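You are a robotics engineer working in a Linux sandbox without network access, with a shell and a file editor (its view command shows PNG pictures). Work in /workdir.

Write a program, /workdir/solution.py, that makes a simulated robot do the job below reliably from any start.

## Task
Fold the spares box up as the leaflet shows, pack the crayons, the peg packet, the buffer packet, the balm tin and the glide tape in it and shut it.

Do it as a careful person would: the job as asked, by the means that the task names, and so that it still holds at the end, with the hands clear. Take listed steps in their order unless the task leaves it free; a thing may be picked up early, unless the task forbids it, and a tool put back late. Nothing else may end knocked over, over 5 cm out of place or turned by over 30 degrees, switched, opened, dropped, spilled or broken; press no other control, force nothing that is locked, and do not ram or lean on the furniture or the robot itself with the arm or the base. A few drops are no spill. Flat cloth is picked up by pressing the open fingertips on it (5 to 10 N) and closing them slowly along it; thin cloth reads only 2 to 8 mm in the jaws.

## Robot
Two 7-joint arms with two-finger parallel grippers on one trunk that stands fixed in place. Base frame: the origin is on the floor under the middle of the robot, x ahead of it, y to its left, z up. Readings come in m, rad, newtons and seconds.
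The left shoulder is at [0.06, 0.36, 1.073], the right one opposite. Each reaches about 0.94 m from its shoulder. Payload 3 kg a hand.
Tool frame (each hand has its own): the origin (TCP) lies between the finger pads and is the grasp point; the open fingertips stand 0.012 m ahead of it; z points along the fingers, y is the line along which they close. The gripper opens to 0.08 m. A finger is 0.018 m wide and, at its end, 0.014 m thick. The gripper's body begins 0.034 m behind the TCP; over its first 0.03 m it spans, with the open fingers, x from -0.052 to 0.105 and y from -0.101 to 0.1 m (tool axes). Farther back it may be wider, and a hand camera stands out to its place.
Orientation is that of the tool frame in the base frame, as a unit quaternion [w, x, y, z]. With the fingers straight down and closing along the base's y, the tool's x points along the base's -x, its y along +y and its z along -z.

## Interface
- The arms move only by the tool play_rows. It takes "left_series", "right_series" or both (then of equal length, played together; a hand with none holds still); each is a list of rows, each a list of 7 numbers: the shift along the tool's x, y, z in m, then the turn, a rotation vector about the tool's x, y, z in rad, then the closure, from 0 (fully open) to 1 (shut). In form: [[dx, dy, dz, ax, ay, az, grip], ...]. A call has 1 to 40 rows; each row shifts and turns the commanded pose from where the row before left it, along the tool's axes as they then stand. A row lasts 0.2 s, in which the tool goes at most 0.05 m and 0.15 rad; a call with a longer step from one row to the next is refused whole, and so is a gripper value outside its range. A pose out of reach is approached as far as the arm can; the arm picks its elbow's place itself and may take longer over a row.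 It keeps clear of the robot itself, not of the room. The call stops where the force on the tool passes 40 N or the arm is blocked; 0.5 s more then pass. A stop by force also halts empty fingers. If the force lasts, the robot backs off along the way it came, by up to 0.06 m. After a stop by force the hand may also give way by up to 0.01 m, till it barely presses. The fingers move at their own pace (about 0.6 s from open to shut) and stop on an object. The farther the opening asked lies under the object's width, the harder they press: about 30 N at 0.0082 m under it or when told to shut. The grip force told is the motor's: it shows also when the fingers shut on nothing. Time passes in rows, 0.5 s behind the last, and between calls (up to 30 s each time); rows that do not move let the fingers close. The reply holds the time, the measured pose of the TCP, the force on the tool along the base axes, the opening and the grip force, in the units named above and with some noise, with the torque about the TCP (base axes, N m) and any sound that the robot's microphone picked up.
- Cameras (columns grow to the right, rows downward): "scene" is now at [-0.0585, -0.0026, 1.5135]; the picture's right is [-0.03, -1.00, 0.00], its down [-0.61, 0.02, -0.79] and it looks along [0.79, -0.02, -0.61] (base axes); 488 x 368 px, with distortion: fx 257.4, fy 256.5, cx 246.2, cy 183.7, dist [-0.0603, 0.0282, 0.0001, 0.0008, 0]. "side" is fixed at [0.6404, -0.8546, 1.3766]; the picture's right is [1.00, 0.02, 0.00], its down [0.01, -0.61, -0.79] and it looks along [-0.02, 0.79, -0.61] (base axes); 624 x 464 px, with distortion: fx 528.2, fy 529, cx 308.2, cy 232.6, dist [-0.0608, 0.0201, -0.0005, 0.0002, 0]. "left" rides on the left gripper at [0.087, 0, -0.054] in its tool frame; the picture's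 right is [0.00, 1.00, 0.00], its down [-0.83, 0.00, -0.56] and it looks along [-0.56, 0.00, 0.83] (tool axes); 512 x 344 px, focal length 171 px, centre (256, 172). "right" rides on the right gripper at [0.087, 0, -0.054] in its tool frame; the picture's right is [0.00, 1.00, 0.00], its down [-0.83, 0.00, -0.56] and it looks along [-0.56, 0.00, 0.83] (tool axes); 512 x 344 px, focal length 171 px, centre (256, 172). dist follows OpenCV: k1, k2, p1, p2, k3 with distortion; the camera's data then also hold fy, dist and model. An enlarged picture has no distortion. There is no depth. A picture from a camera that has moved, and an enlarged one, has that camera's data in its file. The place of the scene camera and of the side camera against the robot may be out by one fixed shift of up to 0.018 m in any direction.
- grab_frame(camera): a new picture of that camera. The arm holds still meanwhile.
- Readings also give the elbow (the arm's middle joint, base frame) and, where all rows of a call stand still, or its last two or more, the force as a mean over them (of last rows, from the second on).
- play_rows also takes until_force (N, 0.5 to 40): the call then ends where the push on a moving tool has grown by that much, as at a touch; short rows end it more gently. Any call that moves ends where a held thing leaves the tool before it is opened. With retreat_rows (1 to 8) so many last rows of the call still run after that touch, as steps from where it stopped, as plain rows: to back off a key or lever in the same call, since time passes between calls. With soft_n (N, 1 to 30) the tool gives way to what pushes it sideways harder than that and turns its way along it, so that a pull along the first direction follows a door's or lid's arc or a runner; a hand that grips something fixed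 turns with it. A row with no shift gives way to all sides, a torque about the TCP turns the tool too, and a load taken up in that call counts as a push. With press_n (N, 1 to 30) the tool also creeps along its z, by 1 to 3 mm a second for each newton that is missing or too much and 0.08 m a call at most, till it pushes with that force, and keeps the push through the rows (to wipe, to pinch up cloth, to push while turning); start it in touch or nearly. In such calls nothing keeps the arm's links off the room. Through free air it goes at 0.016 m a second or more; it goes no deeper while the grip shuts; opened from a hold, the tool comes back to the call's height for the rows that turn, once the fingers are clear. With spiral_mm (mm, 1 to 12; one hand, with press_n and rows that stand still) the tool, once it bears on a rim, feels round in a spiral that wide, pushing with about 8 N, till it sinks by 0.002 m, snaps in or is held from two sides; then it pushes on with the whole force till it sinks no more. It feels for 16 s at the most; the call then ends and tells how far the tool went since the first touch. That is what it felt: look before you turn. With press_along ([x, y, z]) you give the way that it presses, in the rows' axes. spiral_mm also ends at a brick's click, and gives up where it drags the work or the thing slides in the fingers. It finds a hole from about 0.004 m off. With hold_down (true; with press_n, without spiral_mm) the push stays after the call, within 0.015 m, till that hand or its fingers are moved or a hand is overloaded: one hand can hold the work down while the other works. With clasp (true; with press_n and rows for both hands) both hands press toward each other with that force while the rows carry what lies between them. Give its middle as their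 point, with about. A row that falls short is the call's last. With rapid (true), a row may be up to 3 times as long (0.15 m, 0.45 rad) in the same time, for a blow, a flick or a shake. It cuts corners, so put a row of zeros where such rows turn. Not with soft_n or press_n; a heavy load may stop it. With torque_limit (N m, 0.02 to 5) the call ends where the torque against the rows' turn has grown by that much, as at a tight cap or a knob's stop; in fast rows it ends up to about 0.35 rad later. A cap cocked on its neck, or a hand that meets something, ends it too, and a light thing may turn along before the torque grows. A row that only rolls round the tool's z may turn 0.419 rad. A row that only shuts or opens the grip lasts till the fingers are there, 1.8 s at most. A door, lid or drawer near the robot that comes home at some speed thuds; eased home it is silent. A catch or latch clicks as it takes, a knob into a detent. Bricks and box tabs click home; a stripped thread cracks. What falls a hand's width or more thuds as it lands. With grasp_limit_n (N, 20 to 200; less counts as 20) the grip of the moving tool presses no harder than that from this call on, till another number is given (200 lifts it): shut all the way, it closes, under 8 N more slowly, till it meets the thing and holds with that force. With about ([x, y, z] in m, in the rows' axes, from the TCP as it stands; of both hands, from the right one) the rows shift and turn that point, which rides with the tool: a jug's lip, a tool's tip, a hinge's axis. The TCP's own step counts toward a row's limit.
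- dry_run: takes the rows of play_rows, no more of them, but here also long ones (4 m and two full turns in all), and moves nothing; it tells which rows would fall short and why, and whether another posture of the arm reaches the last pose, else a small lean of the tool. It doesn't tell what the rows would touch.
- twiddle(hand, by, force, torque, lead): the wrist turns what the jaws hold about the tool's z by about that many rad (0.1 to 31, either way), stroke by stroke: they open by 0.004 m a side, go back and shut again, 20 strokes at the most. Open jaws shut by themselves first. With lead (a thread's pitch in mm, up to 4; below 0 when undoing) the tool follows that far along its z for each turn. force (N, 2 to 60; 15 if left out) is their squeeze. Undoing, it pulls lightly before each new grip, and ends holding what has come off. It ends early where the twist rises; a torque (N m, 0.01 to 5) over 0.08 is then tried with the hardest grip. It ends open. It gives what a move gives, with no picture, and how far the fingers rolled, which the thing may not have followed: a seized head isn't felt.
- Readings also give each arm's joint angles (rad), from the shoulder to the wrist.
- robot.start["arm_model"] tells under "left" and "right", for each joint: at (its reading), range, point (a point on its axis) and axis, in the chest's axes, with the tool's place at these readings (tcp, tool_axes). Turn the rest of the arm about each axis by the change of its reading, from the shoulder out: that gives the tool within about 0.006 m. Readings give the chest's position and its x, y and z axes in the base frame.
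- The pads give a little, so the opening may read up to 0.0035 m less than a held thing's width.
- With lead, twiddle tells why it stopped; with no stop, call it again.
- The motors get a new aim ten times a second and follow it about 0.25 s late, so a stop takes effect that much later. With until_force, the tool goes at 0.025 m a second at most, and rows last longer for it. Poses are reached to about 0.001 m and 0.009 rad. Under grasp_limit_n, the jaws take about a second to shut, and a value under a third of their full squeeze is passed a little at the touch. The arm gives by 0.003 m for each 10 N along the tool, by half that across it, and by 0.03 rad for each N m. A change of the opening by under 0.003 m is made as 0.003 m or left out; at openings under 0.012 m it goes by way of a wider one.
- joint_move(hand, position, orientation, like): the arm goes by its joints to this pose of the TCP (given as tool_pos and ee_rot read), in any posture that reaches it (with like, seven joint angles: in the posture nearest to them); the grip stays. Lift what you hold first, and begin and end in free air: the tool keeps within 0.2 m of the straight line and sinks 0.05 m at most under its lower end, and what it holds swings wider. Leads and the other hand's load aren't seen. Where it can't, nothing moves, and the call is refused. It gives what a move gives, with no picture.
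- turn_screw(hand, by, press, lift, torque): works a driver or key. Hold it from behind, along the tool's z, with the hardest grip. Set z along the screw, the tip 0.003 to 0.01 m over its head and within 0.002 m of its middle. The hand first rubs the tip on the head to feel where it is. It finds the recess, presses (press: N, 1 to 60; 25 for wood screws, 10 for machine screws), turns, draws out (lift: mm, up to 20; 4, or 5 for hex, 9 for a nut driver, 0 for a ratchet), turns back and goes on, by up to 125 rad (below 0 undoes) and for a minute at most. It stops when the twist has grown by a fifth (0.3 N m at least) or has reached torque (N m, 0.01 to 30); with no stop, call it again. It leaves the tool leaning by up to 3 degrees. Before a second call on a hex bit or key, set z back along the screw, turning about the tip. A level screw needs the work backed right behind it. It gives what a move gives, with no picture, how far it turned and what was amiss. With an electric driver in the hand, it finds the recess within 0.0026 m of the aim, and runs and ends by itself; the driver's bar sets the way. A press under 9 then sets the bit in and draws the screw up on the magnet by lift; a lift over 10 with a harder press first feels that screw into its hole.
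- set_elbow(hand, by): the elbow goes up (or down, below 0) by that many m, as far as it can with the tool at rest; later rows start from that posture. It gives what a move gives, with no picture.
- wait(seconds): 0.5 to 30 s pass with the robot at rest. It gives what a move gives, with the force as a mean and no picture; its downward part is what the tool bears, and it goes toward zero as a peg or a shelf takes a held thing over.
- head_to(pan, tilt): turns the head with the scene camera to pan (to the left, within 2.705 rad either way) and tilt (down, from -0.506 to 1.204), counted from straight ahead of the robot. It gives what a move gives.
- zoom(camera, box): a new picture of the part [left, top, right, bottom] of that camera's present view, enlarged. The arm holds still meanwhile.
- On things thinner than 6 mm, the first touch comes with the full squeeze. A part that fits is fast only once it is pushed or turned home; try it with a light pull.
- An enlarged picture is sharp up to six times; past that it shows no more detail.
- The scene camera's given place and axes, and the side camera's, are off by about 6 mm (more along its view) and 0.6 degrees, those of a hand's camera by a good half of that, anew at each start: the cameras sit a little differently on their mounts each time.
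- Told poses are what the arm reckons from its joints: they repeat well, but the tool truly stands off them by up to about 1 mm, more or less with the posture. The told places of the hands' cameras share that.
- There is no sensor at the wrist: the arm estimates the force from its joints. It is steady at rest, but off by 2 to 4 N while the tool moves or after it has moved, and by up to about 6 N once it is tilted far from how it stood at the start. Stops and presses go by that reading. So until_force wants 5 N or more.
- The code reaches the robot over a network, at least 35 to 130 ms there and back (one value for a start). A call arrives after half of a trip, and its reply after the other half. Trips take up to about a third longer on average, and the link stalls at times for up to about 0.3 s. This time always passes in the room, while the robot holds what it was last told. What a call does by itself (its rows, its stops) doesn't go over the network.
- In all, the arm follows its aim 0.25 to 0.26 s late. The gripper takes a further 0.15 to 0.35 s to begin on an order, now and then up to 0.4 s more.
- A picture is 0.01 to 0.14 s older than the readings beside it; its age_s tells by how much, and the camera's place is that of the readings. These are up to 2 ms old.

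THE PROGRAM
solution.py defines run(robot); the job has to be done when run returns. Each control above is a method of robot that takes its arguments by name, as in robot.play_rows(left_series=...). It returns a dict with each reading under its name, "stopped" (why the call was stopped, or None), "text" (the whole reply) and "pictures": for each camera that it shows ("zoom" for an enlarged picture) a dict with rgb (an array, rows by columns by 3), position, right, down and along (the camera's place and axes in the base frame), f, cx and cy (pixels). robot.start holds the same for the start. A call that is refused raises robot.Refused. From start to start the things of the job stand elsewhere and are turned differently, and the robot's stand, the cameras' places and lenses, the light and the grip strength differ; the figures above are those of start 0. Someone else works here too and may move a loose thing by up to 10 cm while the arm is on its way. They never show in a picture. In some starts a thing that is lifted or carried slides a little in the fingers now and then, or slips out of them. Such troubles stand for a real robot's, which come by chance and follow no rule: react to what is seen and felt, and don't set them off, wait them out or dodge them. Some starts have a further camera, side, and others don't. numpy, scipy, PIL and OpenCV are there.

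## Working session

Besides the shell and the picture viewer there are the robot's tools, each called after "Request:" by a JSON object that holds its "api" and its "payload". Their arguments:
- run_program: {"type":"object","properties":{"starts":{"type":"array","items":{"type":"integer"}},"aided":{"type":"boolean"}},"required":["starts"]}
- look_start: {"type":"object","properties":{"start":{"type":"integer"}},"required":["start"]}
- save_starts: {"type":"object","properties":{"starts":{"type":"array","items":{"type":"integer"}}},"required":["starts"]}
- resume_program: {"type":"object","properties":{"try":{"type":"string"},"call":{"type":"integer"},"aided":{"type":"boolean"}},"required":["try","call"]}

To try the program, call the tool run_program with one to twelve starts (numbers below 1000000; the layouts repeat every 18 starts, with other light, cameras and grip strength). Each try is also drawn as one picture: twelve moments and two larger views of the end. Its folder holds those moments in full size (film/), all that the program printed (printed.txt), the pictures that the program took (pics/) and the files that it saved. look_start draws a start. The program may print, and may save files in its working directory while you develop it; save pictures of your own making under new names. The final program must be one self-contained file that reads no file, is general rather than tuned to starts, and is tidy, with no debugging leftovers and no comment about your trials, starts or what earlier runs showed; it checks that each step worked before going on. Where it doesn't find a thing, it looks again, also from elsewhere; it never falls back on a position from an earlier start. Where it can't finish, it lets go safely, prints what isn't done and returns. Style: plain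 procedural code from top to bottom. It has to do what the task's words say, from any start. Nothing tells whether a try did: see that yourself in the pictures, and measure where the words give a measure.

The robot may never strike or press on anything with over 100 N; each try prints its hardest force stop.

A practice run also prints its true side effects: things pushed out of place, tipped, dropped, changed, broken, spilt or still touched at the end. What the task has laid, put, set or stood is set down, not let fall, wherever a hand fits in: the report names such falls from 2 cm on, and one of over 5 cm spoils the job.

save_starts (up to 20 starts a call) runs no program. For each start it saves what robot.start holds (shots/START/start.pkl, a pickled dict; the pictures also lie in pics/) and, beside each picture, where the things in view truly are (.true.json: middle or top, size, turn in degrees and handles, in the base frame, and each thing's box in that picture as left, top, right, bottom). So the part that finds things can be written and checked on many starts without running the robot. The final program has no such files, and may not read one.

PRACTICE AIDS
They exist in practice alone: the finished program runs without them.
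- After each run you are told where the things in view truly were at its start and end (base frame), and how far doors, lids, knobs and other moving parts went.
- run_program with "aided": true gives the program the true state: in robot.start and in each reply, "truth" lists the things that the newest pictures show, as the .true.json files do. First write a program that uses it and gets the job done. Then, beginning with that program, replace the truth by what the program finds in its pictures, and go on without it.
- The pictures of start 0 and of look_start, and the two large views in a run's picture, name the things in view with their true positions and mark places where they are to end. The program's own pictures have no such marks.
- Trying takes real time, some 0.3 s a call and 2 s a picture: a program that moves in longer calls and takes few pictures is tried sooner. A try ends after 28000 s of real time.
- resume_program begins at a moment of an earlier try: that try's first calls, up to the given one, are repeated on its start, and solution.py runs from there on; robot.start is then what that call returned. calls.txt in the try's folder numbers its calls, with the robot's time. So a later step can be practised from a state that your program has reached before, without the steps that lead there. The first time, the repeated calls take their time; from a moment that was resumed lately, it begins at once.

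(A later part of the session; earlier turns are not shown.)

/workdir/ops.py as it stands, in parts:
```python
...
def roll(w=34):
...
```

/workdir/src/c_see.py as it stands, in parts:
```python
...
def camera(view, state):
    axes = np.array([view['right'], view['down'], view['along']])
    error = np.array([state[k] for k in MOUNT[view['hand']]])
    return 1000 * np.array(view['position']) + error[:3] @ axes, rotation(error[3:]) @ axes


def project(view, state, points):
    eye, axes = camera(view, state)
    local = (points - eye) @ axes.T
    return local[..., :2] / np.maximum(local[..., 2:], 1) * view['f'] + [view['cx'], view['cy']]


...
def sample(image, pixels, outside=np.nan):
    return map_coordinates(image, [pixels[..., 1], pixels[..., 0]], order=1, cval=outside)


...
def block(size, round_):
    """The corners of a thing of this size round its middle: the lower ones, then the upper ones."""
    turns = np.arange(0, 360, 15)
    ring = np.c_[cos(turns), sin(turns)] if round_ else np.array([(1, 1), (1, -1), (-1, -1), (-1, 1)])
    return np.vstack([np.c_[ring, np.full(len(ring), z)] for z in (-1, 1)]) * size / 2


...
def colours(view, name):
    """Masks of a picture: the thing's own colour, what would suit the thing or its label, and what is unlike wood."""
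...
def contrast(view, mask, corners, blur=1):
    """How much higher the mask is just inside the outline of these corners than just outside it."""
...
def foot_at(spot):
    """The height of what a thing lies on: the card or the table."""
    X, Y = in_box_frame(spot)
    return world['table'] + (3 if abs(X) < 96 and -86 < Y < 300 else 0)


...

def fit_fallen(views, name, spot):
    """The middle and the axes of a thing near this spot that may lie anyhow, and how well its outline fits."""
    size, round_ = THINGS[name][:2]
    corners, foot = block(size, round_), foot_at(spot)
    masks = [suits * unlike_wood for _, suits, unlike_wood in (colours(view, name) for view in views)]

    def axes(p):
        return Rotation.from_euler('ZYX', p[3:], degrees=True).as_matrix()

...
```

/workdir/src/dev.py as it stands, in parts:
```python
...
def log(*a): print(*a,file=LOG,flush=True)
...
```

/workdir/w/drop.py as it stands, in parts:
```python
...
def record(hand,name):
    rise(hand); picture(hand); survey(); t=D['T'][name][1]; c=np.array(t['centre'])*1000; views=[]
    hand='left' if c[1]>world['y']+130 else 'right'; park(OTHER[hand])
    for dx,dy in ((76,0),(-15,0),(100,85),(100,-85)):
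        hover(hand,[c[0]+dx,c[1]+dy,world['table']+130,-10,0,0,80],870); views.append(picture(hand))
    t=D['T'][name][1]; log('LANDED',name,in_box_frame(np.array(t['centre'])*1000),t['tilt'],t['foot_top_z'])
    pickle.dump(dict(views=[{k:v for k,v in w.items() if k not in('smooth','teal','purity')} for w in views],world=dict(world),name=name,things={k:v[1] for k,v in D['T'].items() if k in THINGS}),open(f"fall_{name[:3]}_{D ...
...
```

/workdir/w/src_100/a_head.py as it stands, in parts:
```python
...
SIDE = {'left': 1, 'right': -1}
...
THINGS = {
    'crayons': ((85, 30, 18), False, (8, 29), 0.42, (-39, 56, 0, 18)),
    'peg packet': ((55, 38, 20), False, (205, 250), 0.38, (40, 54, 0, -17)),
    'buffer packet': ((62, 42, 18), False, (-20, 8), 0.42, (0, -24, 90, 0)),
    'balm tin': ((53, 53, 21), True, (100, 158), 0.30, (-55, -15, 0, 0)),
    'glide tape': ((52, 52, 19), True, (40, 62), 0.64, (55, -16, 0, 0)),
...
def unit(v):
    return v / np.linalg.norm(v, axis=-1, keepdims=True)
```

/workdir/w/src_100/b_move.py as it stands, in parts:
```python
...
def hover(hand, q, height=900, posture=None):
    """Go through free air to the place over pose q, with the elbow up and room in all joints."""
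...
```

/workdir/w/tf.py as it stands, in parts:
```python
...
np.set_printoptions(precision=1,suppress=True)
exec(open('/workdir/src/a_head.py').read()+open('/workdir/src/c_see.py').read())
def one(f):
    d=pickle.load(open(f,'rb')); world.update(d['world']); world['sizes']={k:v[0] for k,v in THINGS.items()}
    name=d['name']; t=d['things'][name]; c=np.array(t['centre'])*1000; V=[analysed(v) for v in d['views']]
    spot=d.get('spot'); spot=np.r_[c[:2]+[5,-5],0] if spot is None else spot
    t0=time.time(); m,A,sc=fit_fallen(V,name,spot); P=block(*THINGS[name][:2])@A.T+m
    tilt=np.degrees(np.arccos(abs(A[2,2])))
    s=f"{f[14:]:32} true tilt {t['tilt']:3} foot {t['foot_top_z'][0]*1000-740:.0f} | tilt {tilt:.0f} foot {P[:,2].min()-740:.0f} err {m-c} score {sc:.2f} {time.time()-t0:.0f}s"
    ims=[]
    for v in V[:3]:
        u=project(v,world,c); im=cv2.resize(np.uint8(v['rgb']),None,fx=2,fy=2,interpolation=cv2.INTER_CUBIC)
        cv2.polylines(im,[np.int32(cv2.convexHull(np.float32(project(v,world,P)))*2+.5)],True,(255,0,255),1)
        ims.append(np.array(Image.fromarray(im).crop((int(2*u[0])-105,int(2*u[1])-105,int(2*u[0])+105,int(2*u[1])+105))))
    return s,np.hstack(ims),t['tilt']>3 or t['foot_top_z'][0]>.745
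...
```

Request:
{"api": "resume_program", "payload": {"try": "097_start23", "call": 409, "aided": true}}

```text
start 23: the program ran to its end; ended at 894 s after 71 calls; force stops 0; side effects: spares pegs was dropped, not set down; crayons was let fall 3 cm into its place; peg packet was let fall 6 cm into its place; picture: runs/102_start23/film.png
truly, at the start (base frame, m): spares box middle [0.726, -0.127, 0.741], turned 12.0 degrees; crayons middle [0.643, 0.333, 0.749], turned -36.0 degrees; spares box inside top [0.726, -0.125, 0.743], turned 12.0 degrees; peg packet middle [0.83, 0.302, 0.75], turned -84.0 degrees; buffer packet middle [0.633, -0.419, 0.749], turned -123.0 degrees; balm tin middle [0.726, -0.42, 0.75], turned -57.0 degrees; glide tape middle [0.836, -0.411, 0.749], turned -99.0 degrees; spares box left front ear middle [0.63, -0.262, 0.741], turned to -0.0 degrees (shut 90.0, open 0.0); spares box left lid wing middle [0.571, 0.068, 0.741], turned to 0.0 degrees (shut 90.0, open 0.0); spares box lid flap middle [0.66, 0.188, 0.741], turned to 0.0 degrees (shut 90.0, open 0.0); spares box lid middle [0.681, 0.088, 0.741], turned to 0.0 degrees (shut 90.0, open 0.0); spares box left side middle [0.607, -0.152, 0.741], turned to 0.0 degrees (shut 90.0, open 0.0); spares box inner wall middle [0.761, -0.293, 0.741], turned to -0.0 degrees (shut 90.0, open 0.0); spares box wall top middle [0.755, -0.265, 0.741], turned to -0.0 degrees (shut 90.0, open 0.0); spares box front wall middle [0.75, -0.237, 0.741], turned to -0.0 degrees (shut 90.0, open 0.0); spares box left back ear middle [0.584, -0.043, 0.741], turned to 0.0 degrees (shut 90.0, open 0.0)
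truly, at the end (base frame, m): spares box middle [0.572, -0.122, 0.742], turned 2.0 degrees; crayons middle [0.625, 0.174, 0.766], turned 19.0 degrees; spares box inside top [0.572, -0.12, 0.743], turned 2.0 degrees; peg packet middle [0.711, 0.168, 0.75], turned -49.0 degrees; buffer packet middle [0.633, -0.419, 0.749], turned -123.0 degrees; balm tin middle [0.726, -0.42, 0.75], turned -57.0 degrees; glide tape middle [0.836, -0.411, 0.749], turned -99.0 degrees; spares box right lid wing middle [0.656, 0.103, 0.761], turned to 93.1 degrees (shut 90.0, open 0.0); spares box lid flap middle [0.562, 0.186, 0.761], turned to 68.3 degrees (shut 90.0, open 0.0); spares box lid middle [0.565, 0.097, 0.741], turned to 0.0 degrees (shut 90.0, open 0.0); spares box right back ear middle [0.637, -0.035, 0.766], turned to 86.6 degrees (shut 90.0, open 0.0); spares box leaflet middle [0.998, -0.051, 0.873], turned -93.0 degrees; spares box left front ear middle [0.507, -0.207, 0.767], turned to 89.6 degrees (shut 90.0, open 0.0); spares box wall top middle [0.574, -0.205, 0.793], turned to 79.4 degrees (shut 90.0, open 0.0); spares box back wall middle [0.568, -0.01, 0.741], turned to -0.0 degrees (shut 90.0, open 0.0); spares box front wall middle [0.575, -0.209, 0.767], turned to 89.5 degrees (shut 90.0, open 0.0)
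truly, parts that move: spares box left front ear turns from 90 (shut) to 0 (open) degrees: -0 at the start, -0 to 89.6 on the way, 89.6 at the end; spares box left lid wing turns from 90 (shut) to 0 (open) degrees: 0 at the start, 0 to 93.1 on the way, 93.1 at the end; spares box lid flap turns from 90 (shut) to 0 (open) degrees: 0 at the start, 0 to 72.9 on the way, 68.3 at the end; spares box lid turns from 90 (shut) to 0 (open) degrees: 0 at the start, 0 to 0 on the way, 0 at the end; spares box left side turns from 90 (shut) to 0 (open) degrees: 0 at the start, 0 to 89.5 on the way, 89.5 at the end; spares box inner wall turns from 90 (shut) to 0 (open) degrees: -0 at the start, -0 to 99.7 on the way, 99.7 at the end; spares box wall top turns from 90 (shut) to 0 (open) degrees: -0 at the start, -0 to 79.4 on the way, 79.4 at the end; spares box front wall turns from 90 (shut) to 0 (open) degrees: -0 at the start, -0 to 89.5 on the way, 89.5 at the end
```

```bash
cd /workdir && ./M 'DROP|LANDED|PRINT|FAILED|^!' 200; sed 's/SEED/3/' w/drop.py | ./R 097_start28 'pack crayons' vis
```

```text
== runs/102_start23
DROP at [ 79.7 304.4]
LANDED crayons [ 61. 293.8] 65 [0.743, 0.789]
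DROP at [141.9 304.4]
!#480 record>hover L z117.9 w79.9 q[13 74 1 28 1 88 13] F [1. 0. 0.] [ 2. -1. 2.] left hand out of reach, approached as far as the arm can: row 3 (row 3: the arm is stretched; short by 0.031 m and 0.0
FAILED a pose is out of reach
097_start28 394
```

```bash
cd /workdir && python3 - <<'E'
s=open('w/drop.py').read()
s=s.replace("hover(hand,[c[0]+dx,c[1]+dy,","sh=np.array([60,360*SIDE[hand]]); o=c[:2]+[dx,dy]-sh; hover(hand,[*(sh+unit(o)*min(np.linalg.norm(o),730)),")
open('w/drop.py','w').write(s)
E
sed 's/SEED/3/' w/drop.py | ./R 097_start23 'pack crayons' vis
```

```text
097_start23 409
```

Request:
{"api": "resume_program", "payload": {"try": "097_start23", "call": 409, "aided": true}}

```text
start 23: the program ran to its end; ended at 1022 s after 174 calls; force stops 0; side effects: spares pegs was dropped, not set down; spares tape was dropped, not set down; spares buffers was dropped, not set down; crayons was let fall 4 cm into its place; peg packet was let fall 6 cm into its place; buffer packet was let fall 6 cm into its place; picture: runs/103_start23/film.png
truly, at the start (base frame, m): spares box middle [0.726, -0.127, 0.741], turned 12.0 degrees; crayons middle [0.643, 0.333, 0.749], turned -36.0 degrees; spares box inside top [0.726, -0.125, 0.743], turned 12.0 degrees; peg packet middle [0.83, 0.302, 0.75], turned -84.0 degrees; buffer packet middle [0.633, -0.419, 0.749], turned -123.0 degrees; balm tin middle [0.726, -0.42, 0.75], turned -57.0 degrees; glide tape middle [0.836, -0.411, 0.749], turned -99.0 degrees; spares box left front ear middle [0.63, -0.262, 0.741], turned to -0.0 degrees (shut 90.0, open 0.0); spares box left lid wing middle [0.571, 0.068, 0.741], turned to 0.0 degrees (shut 90.0, open 0.0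); spares box lid flap middle [0.66, 0.188, 0.741], turned to 0.0 degrees (shut 90.0, open 0.0); spares box lid middle [0.681, 0.088, 0.741], turned to 0.0 degrees (shut 90.0, open 0.0); spares box left side middle [0.607, -0.152, 0.741], turned to 0.0 degrees (shut 90.0, open 0.0); spares box inner wall middle [0.761, -0.293, 0.741], turned to -0.0 degrees (shut 90.0, open 0.0); spares box wall top middle [0.755, -0.265, 0.741], turned to -0.0 degrees (shut 90.0, open 0.0); spares box front wall middle [0.75, -0.237, 0.741], turned to -0.0 degrees (shut 90.0, open 0.0); spares box left back ear middle [0.584, -0.043, 0.741], turned to 0.0 degrees (shut 90.0, open 0.0)
truly, at the end (base frame, m): spares box middle [0.572, -0.122, 0.741], turned 2.0 degrees; crayons middle [0.64, 0.205, 0.755], turned -18.0 degrees; spares box inside top [0.572, -0.12, 0.743], turned 2.0 degrees; peg packet middle [0.713, 0.17, 0.75], turned -49.0 degrees; buffer packet middle [0.613, -0.142, 0.752], turned -88.0 degrees; balm tin middle [0.626, -0.156, 0.771], turned -56.0 degrees; glide tape middle [0.719, -0.267, 0.749], turned 168.0 degrees; spares box wall top middle [0.574, -0.205, 0.793], turned to 79.4 degrees (shut 90.0, open 0.0); spares box front wall middle [0.575, -0.209, 0.767], turned to 89.6 degrees (shut 90.0, open 0.0); spares box inner wall middle [0.574, -0.201, 0.769], turned to 99.7 degrees (shut 90.0, open 0.0); spares box right side middle [0.668, -0.119, 0.767], turned to 91.0 degrees (shut 90.0, open 0.0); spares box lid flap middle [0.562, 0.185, 0.762], turned to 72.8 degrees (shut 90.0, open 0.0); spares box left front ear middle [0.507, -0.207, 0.767], turned to 89.6 degrees (shut 90.0, open 0.0); spares box left lid wing middle [0.474, 0.098, 0.761],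 turned to 93.1 degrees (shut 90.0, open 0.0); spares box leaflet middle [0.998, -0.051, 0.873], turned -93.0 degrees; spares box right back ear middle [0.637, -0.035, 0.766], turned to 86.6 degrees (shut 90.0, open 0.0)
truly, parts that move: spares box left front ear turns from 90 (shut) to 0 (open) degrees: -0 at the start, -0 to 89.6 on the way, 89.6 at the end; spares box left lid wing turns from 90 (shut) to 0 (open) degrees: 0 at the start, 0 to 93.1 on the way, 93.1 at the end; spares box lid flap turns from 90 (shut) to 0 (open) degrees: 0 at the start, 0 to 72.9 on the way, 72.8 at the end; spares box lid turns from 90 (shut) to 0 (open) degrees: 0 at the start, -0.2 to 0 on the way, -0.2 at the end; spares box left side turns from 90 (shut) to 0 (open) degrees: 0 at the start, 0 to 89.5 on the way, 89.5 at the end; spares box inner wall turns from 90 (shut) to 0 (open) degrees: -0 at the start, -0 to 99.7 on the way, 99.7 at the end; spares box wall top turns from 90 (shut) to 0 (open) degrees: -0 at the start, -0 to 79.4 on the way, 79.4 at the end; spares box front wall turns from 90 (shut) to 0 (open) degrees: -0 at the start, -0 to 89.6 on the way, 89.6 at the end
```

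```bash
cd /workdir && ./M 'DROP|LANDED|PRINT|FAILED|^!' 200; sed 's/SEED/4/' w/drop.py | ./R 097_start28 'pack crayons' vis
```

```text
== runs/103_start23
DROP at [ 82. 319.1]
LANDED crayons [ 76.9 324.1] 90 [0.74, 0.77]
DROP at [144.1 309.9]
LANDED peg packet [148.8 287. ] 0 [0.74, 0.76]
DROP at [ 45.1 -27. ]
LANDED buffer packet [ 40.2 -21.7] 0 [0.743, 0.761]
DROP at [ 53.1 -37.7]
LANDED balm tin [ 52.5 -36.5] 0 [0.761, 0.782]
DROP at [ 99.6 -95.1]
LANDED glide tape [ 142.6 -150.4] 180 [0.74, 0.759]
097_start28 394
```

Request:
{"api": "resume_program", "payload": {"try": "097_start28", "call": 394, "aided": true}}

```text
start 28: the program ran to its end; ended at 1070 s after 203 calls; force stops 0; side effects: spares balm was dropped, not set down; spares crayons was dropped, not set down; crayons was let fall 6 cm into its place; peg packet was let fall 4 cm into its place; buffer packet was let fall 4 cm into its place; balm tin was let fall 5 cm into its place; picture: runs/104_start28/film.png
truly, at the start (base frame, m): spares box middle [0.7, -0.141, 0.741], turned 13.0 degrees; crayons middle [0.633, 0.312, 0.749], turned -14.0 degrees; spares box inside top [0.7, -0.139, 0.743], turned 13.0 degrees; peg packet middle [0.859, 0.352, 0.75], turned -85.0 degrees; buffer packet middle [0.643, -0.421, 0.749], turned -119.0 degrees; balm tin middle [0.728, -0.405, 0.75], turned -76.0 degrees; glide tape middle [0.911, -0.278, 0.749], turned -112.0 degrees; spares box left lid wing middle [0.541, 0.051, 0.741], turned to 0.0 degrees (shut 90.0, open 0.0); spares box left front ear middle [0.606, -0.278, 0.741], turned to -0.0 degrees (shut 90.0, open 0.0); spares box left back ear middle [0.556, -0.059, 0.741], turned to 0.0 degrees (shut 90.0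, open 0.0); spares box lid middle [0.651, 0.073, 0.741], turned to 0.0 degrees (shut 90.0, open 0.0); spares box lid flap middle [0.628, 0.173, 0.741], turned to 0.0 degrees (shut 90.0, open 0.0); spares box left side middle [0.581, -0.168, 0.741], turned to 0.0 degrees (shut 90.0, open 0.0); spares box wall top middle [0.731, -0.279, 0.741], turned to -0.0 degrees (shut 90.0, open 0.0); spares box front wall middle [0.725, -0.25, 0.741], turned to -0.0 degrees (shut 90.0, open 0.0); spares box inner wall middle [0.738, -0.306, 0.741], turned to -0.0 degrees (shut 90.0, open 0.0)
truly, at the end (base frame, m): spares box middle [0.57, -0.123, 0.741], turned 2.0 degrees; crayons middle [0.544, -0.07, 0.752], turned 2.0 degrees; spares box inside top [0.569, -0.121, 0.743], turned 2.0 degrees; peg packet middle [0.653, -0.016, 0.762], turned -9.0 degrees; buffer packet middle [0.575, -0.146, 0.752], turned -88.0 degrees; balm tin middle [0.653, -0.297, 0.75], turned 82.0 degrees; glide tape middle [0.623, -0.174, 0.768], turned -157.0 degrees; spares box right front ear middle [0.64, -0.203, 0.766], turned to 89.6 degrees (shut 90.0, open 0.0); spares box wall top middle [0.573, -0.206, 0.793], turned to 80.2 degrees (shut 90.0, open 0.0); spares box right side middle [0.665, -0.119, 0.767], turned to 91.4 degrees (shut 90.0, open 0.0); spares box front wall middle [0.573, -0.21, 0.767], turned to 89.5 degrees (shut 90.0, open 0.0); spares box inner wall middle [0.573, -0.203, 0.769], turned to 98.9 degrees (shut 90.0, open 0.0); spares box left front ear middle [0.507, -0.209, 0.766], turned to 89.6 degrees (shut 90.0, open 0.0); spares box right back ear middle [0.633, -0.035, 0.766], turned to 86.3 degrees (shut 90.0, open 0.0); spares box left side middle [0.474,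 -0.127, 0.767], turned to 91.4 degrees (shut 90.0, open 0.0); spares box lid flap middle [0.556, 0.184, 0.762], turned to 71.6 degrees (shut 90.0, open 0.0)
truly, parts that move: spares box left lid wing turns from 90 (shut) to 0 (open) degrees: 0 at the start, 0 to 157 on the way, 92.7 at the end; spares box left front ear turns from 90 (shut) to 0 (open) degrees: -0 at the start, -43 to 146.9 on the way, 89.6 at the end; spares box left back ear turns from 90 (shut) to 0 (open) degrees: 0 at the start, -43.8 to 145.1 on the way, 85.8 at the end; spares box lid turns from 90 (shut) to 0 (open) degrees: 0 at the start, -0.8 to 1.9 on the way, -0.1 at the end; spares box lid flap turns from 90 (shut) to 0 (open) degrees: 0 at the start, 0 to 122.2 on the way, 71.6 at the end; spares box left side turns from 90 (shut) to 0 (open) degrees: 0 at the start, 0 to 150.6 on the way, 91.4 at the end; spares box wall top turns from 90 (shut) to 0 (open) degrees: -0 at the start, -0.2 to 98.2 on the way, 80.2 at the end; spares box front wall turns from 90 (shut) to 0 (open) degrees: -0 at the start, -0.1 to 90.5 on the way, 89.5 at the end
Broke off while packing the glide tape: something is in the way of setting it down
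Broke off while packing the glide tape: the fingers have met something beside it
```

```bash
cd /workdir && ./M 'DROP|LANDED|PRINT|FAILED|^!' 200
```

```text
== runs/104_start28
DROP at [-3. 56.]
LANDED crayons [-23.6 55.4] 0 [0.743, 0.761]
DROP at [ 64.3 101.5]
LANDED peg packet [ 87.8 104.5] 90 [0.743, 0.781]
DROP at [ 6. -24.]
LANDED buffer packet [ 4.2 -21.9] 0 [0.743, 0.761]
DROP at [ 73.1 -91.7]
LANDED balm tin [ 74.4 -179. ] 180 [0.74, 0.761]
!#539 fetch>set_down R z26.1 w51.3 q[ -3 40 4 135 -3 -32 -184] F [ 1. 2. -1.] [ 0. -1. 2.] stopped in row 4 (right hand): the force on the tool changed by as much as was asked
PRINT Broke off while packing the glide tape: something is in the way of setting it down
!#558 put>take R z21.2 w63.1 q[ 10 36 -7 116 9 29 -4] F [ 1. 0. -1.] [ 0. -0. 0.] stopped in row 5 (right hand): the force on the tool changed by as much as was asked
PRINT Broke off while packing the glide tape: the fingers have met something beside it
DROP at [ 50.5 -67.1]
LANDED glide tape [ 50.9 -53.4] 45 [0.737, 0.799]
```

```bash
cd /workdir && python3 - <<'E'
c='src/c_see.py'
s=open(c).read()
i=s.index('def fit_fallen(')
s=s[:i]+'''def edginess(view):
    """A measure from 0 to 1 of how sharply the colour changes at each pixel, in light and shade alike."""
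    level = np.log(view['smooth'] + 20)
    slope = np.sqrt(sum(np.square(cv2.Sobel(level, -1, *order) / 8).sum(axis=2) for order in ((1, 0), (0, 1))))
    return cv2.GaussianBlur(slope / (slope + 0.15), (0, 0), 0.7)


def on_edges(view, edges, corners):
    """How well the outline of a thing, and that of its face toward the camera, lie on a picture's edges."""
    faces = corners.reshape(2, -1, 3)
    face = faces[np.linalg.norm(faces.mean(axis=1) - camera(view, world)[0], axis=1).argmin()]
    total = 0
    for points in (corners, face):
        hull = cv2.convexHull(project(view, world, points).astype(np.float32))[:, 0]
        sides = np.roll(hull, -1, axis=0) - hull
        values = sample(edges, hull + np.linspace(0.06, 0.94, 8)[:, None, None] * sides, 0)
        total += np.average(values.mean(axis=0), weights=np.linalg.norm(sides, axis=1)) / 2
    return total


def fit_fallen(views, name, spot):
    """The middle and the axes of a thing near this spot that may lie anyhow, and how well its outline fits."""
    size, round_ = THINGS[name][:2]
    corners, foot = block(size, round_), foot_at(spot)
    masks = [suits * unlike_wood for _, suits, unlike_wood in (colours(view, name) for view in views)]
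    edges = [edginess(view) for view in views]

    def axes(p):
        return Rotation.from_euler('ZYX', p[3:], degrees=True).as_matrix()

    def misfit(p, blur):
        points = corners @ axes(p).T + p[:3]
        merit = np.mean([contrast(view, mask, points, blur) for view, mask in zip(views, masks)])
        if blur == 1:
            merit += LAM * np.mean([on_edges(view, edge, points) for view, edge in zip(views, edges)])
        return max(foot - 1 - points[:, 2].min(), 0) / 20 - merit

    def refined(guess, blur, calls):
        simplex = guess + np.vstack([np.zeros(6), np.diag([2, 2, -3, 5, 8, 8]) * blur])
        return minimize(misfit, guess, (blur,), 'Nelder-Mead', options={'initial_simplex': simplex, 'maxfev': calls}).x

    def resting(place, turn, lift):
        p = np.array([*place, 0, *turn])
        p[2] = foot + lift - (corners @ axes(p).T)[:, 2].min()
        return p

    if round_:
        kinds = [[(yaw, pitch, 0) for yaw in range(0, 360, 20)] for pitch in (0, 25, 50, 75)]
    else:
        kinds = [[(yaw, pitch, roll) for yaw in range(0, 360, 20)] for pitch in (0, 30, 65) for roll in (0, 40, 90)]
    guesses = [min((resting(spot[:2], turn, lift) for turn in turns), key=lambda p: misfit(p, 2)) for turns in kinds for lift in (0, 20)]
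    guesses = sorted((refined(guess, 2, 100) for guess in guesses), key=lambda p: misfit(p, 2))[:5]
    guesses += [resting(p[:2], (p[3], 0, np.round(p[5] / 90) * 90), lift) for p in guesses[:2] for lift in (0, 19)]
    best = refined(min((refined(guess, 1, 200) for guess in guesses), key=lambda p: misfit(p, 1)), 1, 300)
    return best[:3], axes(best), -misfit(best, 1)


'''
open(c,'w').write(s)
s=open('w/tf.py').read().replace("def one(f):","import os\nLAM=float(os.environ.get('LAM',2))\ndef one(f):").replace('Pool(4)','Pool(2)')
open('w/tf.py','w').write(s)
E
OMP_NUM_THREADS=1 python3 w/tf.py '10[1-4]*'
```

```text
101_start23/fall_bal_721.pkl     true tilt   0 foot 21 | tilt 2 foot 19 err [ 1.4 -0.3 -0.3] score 1.83 3s
101_start23/fall_buf_639.pkl     true tilt   0 foot 0 | tilt 2 foot -1 err [ 0.5  0.6 -0.1] score 1.90 3s
101_start23/fall_cra_438.pkl     true tilt   0 foot 3 | tilt 11 foot 4 err [0.8 1.  5. ] score 1.95 3s
101_start23/fall_gli_787.pkl     true tilt   0 foot 0 | tilt 1 foot 2 err [0.4 0.7 2.5] score 1.95 3s
101_start23/fall_peg_590.pkl     true tilt   0 foot 0 | tilt 1 foot 1 err [ 0.8 -0.9  1.2] score 2.06 3s
102_start23/fall_cra_438.pkl     true tilt  65 foot 3 | tilt 66 foot 3 err [ 2.  -0.9 -0.5] score 2.02 3s
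103_start23/fall_bal_541.pkl     true tilt   0 foot 21 | tilt 3 foot 19 err [ 1.1  0.8 -0.1] score 2.01 3s
103_start23/fall_buf_512.pkl     true tilt   0 foot 3 | tilt 3 foot 3 err [1.1 1.1 1.2] score 2.18 3s
103_start23/fall_cra_438.pkl     true tilt  90 foot 0 | tilt 89 foot 0 err [ 1.8 -1.1  0.9] score 1.84 3s
103_start23/fall_gli_583.pkl     true tilt 180 foot 0 | tilt 1 foot 0 err [0.5 0.8 1.3] score 1.97 3s
103_start23/fall_peg_482.pkl     true tilt   0 foot 0 | tilt 1 foot 1 err [ 2.1 -0.5  1.2] score 2.03 3s
104_start28/fall_bal_527.pkl     true tilt 180 foot 0 | tilt 0 foot -1 err [-0.8 -0.3 -0.5] score 1.98 3s
104_start28/fall_buf_498.pkl     true tilt   0 foot 3 | tilt 1 foot 4 err [-0.1  0.1  1.8] score 2.20 3s
104_start28/fall_cra_423.pkl     true tilt   0 foot 3 | tilt 0 foot 3 err [-0.3  0.3  0.5] score 2.10 3s
104_start28/fall_gli_597.pkl     true tilt  45 foot -3 | tilt 44 foot 5 err [-0.8 -0.3  1.6] score 2.17 3s
104_start28/fall_peg_469.pkl     true tilt  90 foot 3 | tilt 89 foot 3 err [-0.8 -0.6  1.1] score 2.04 3s
```

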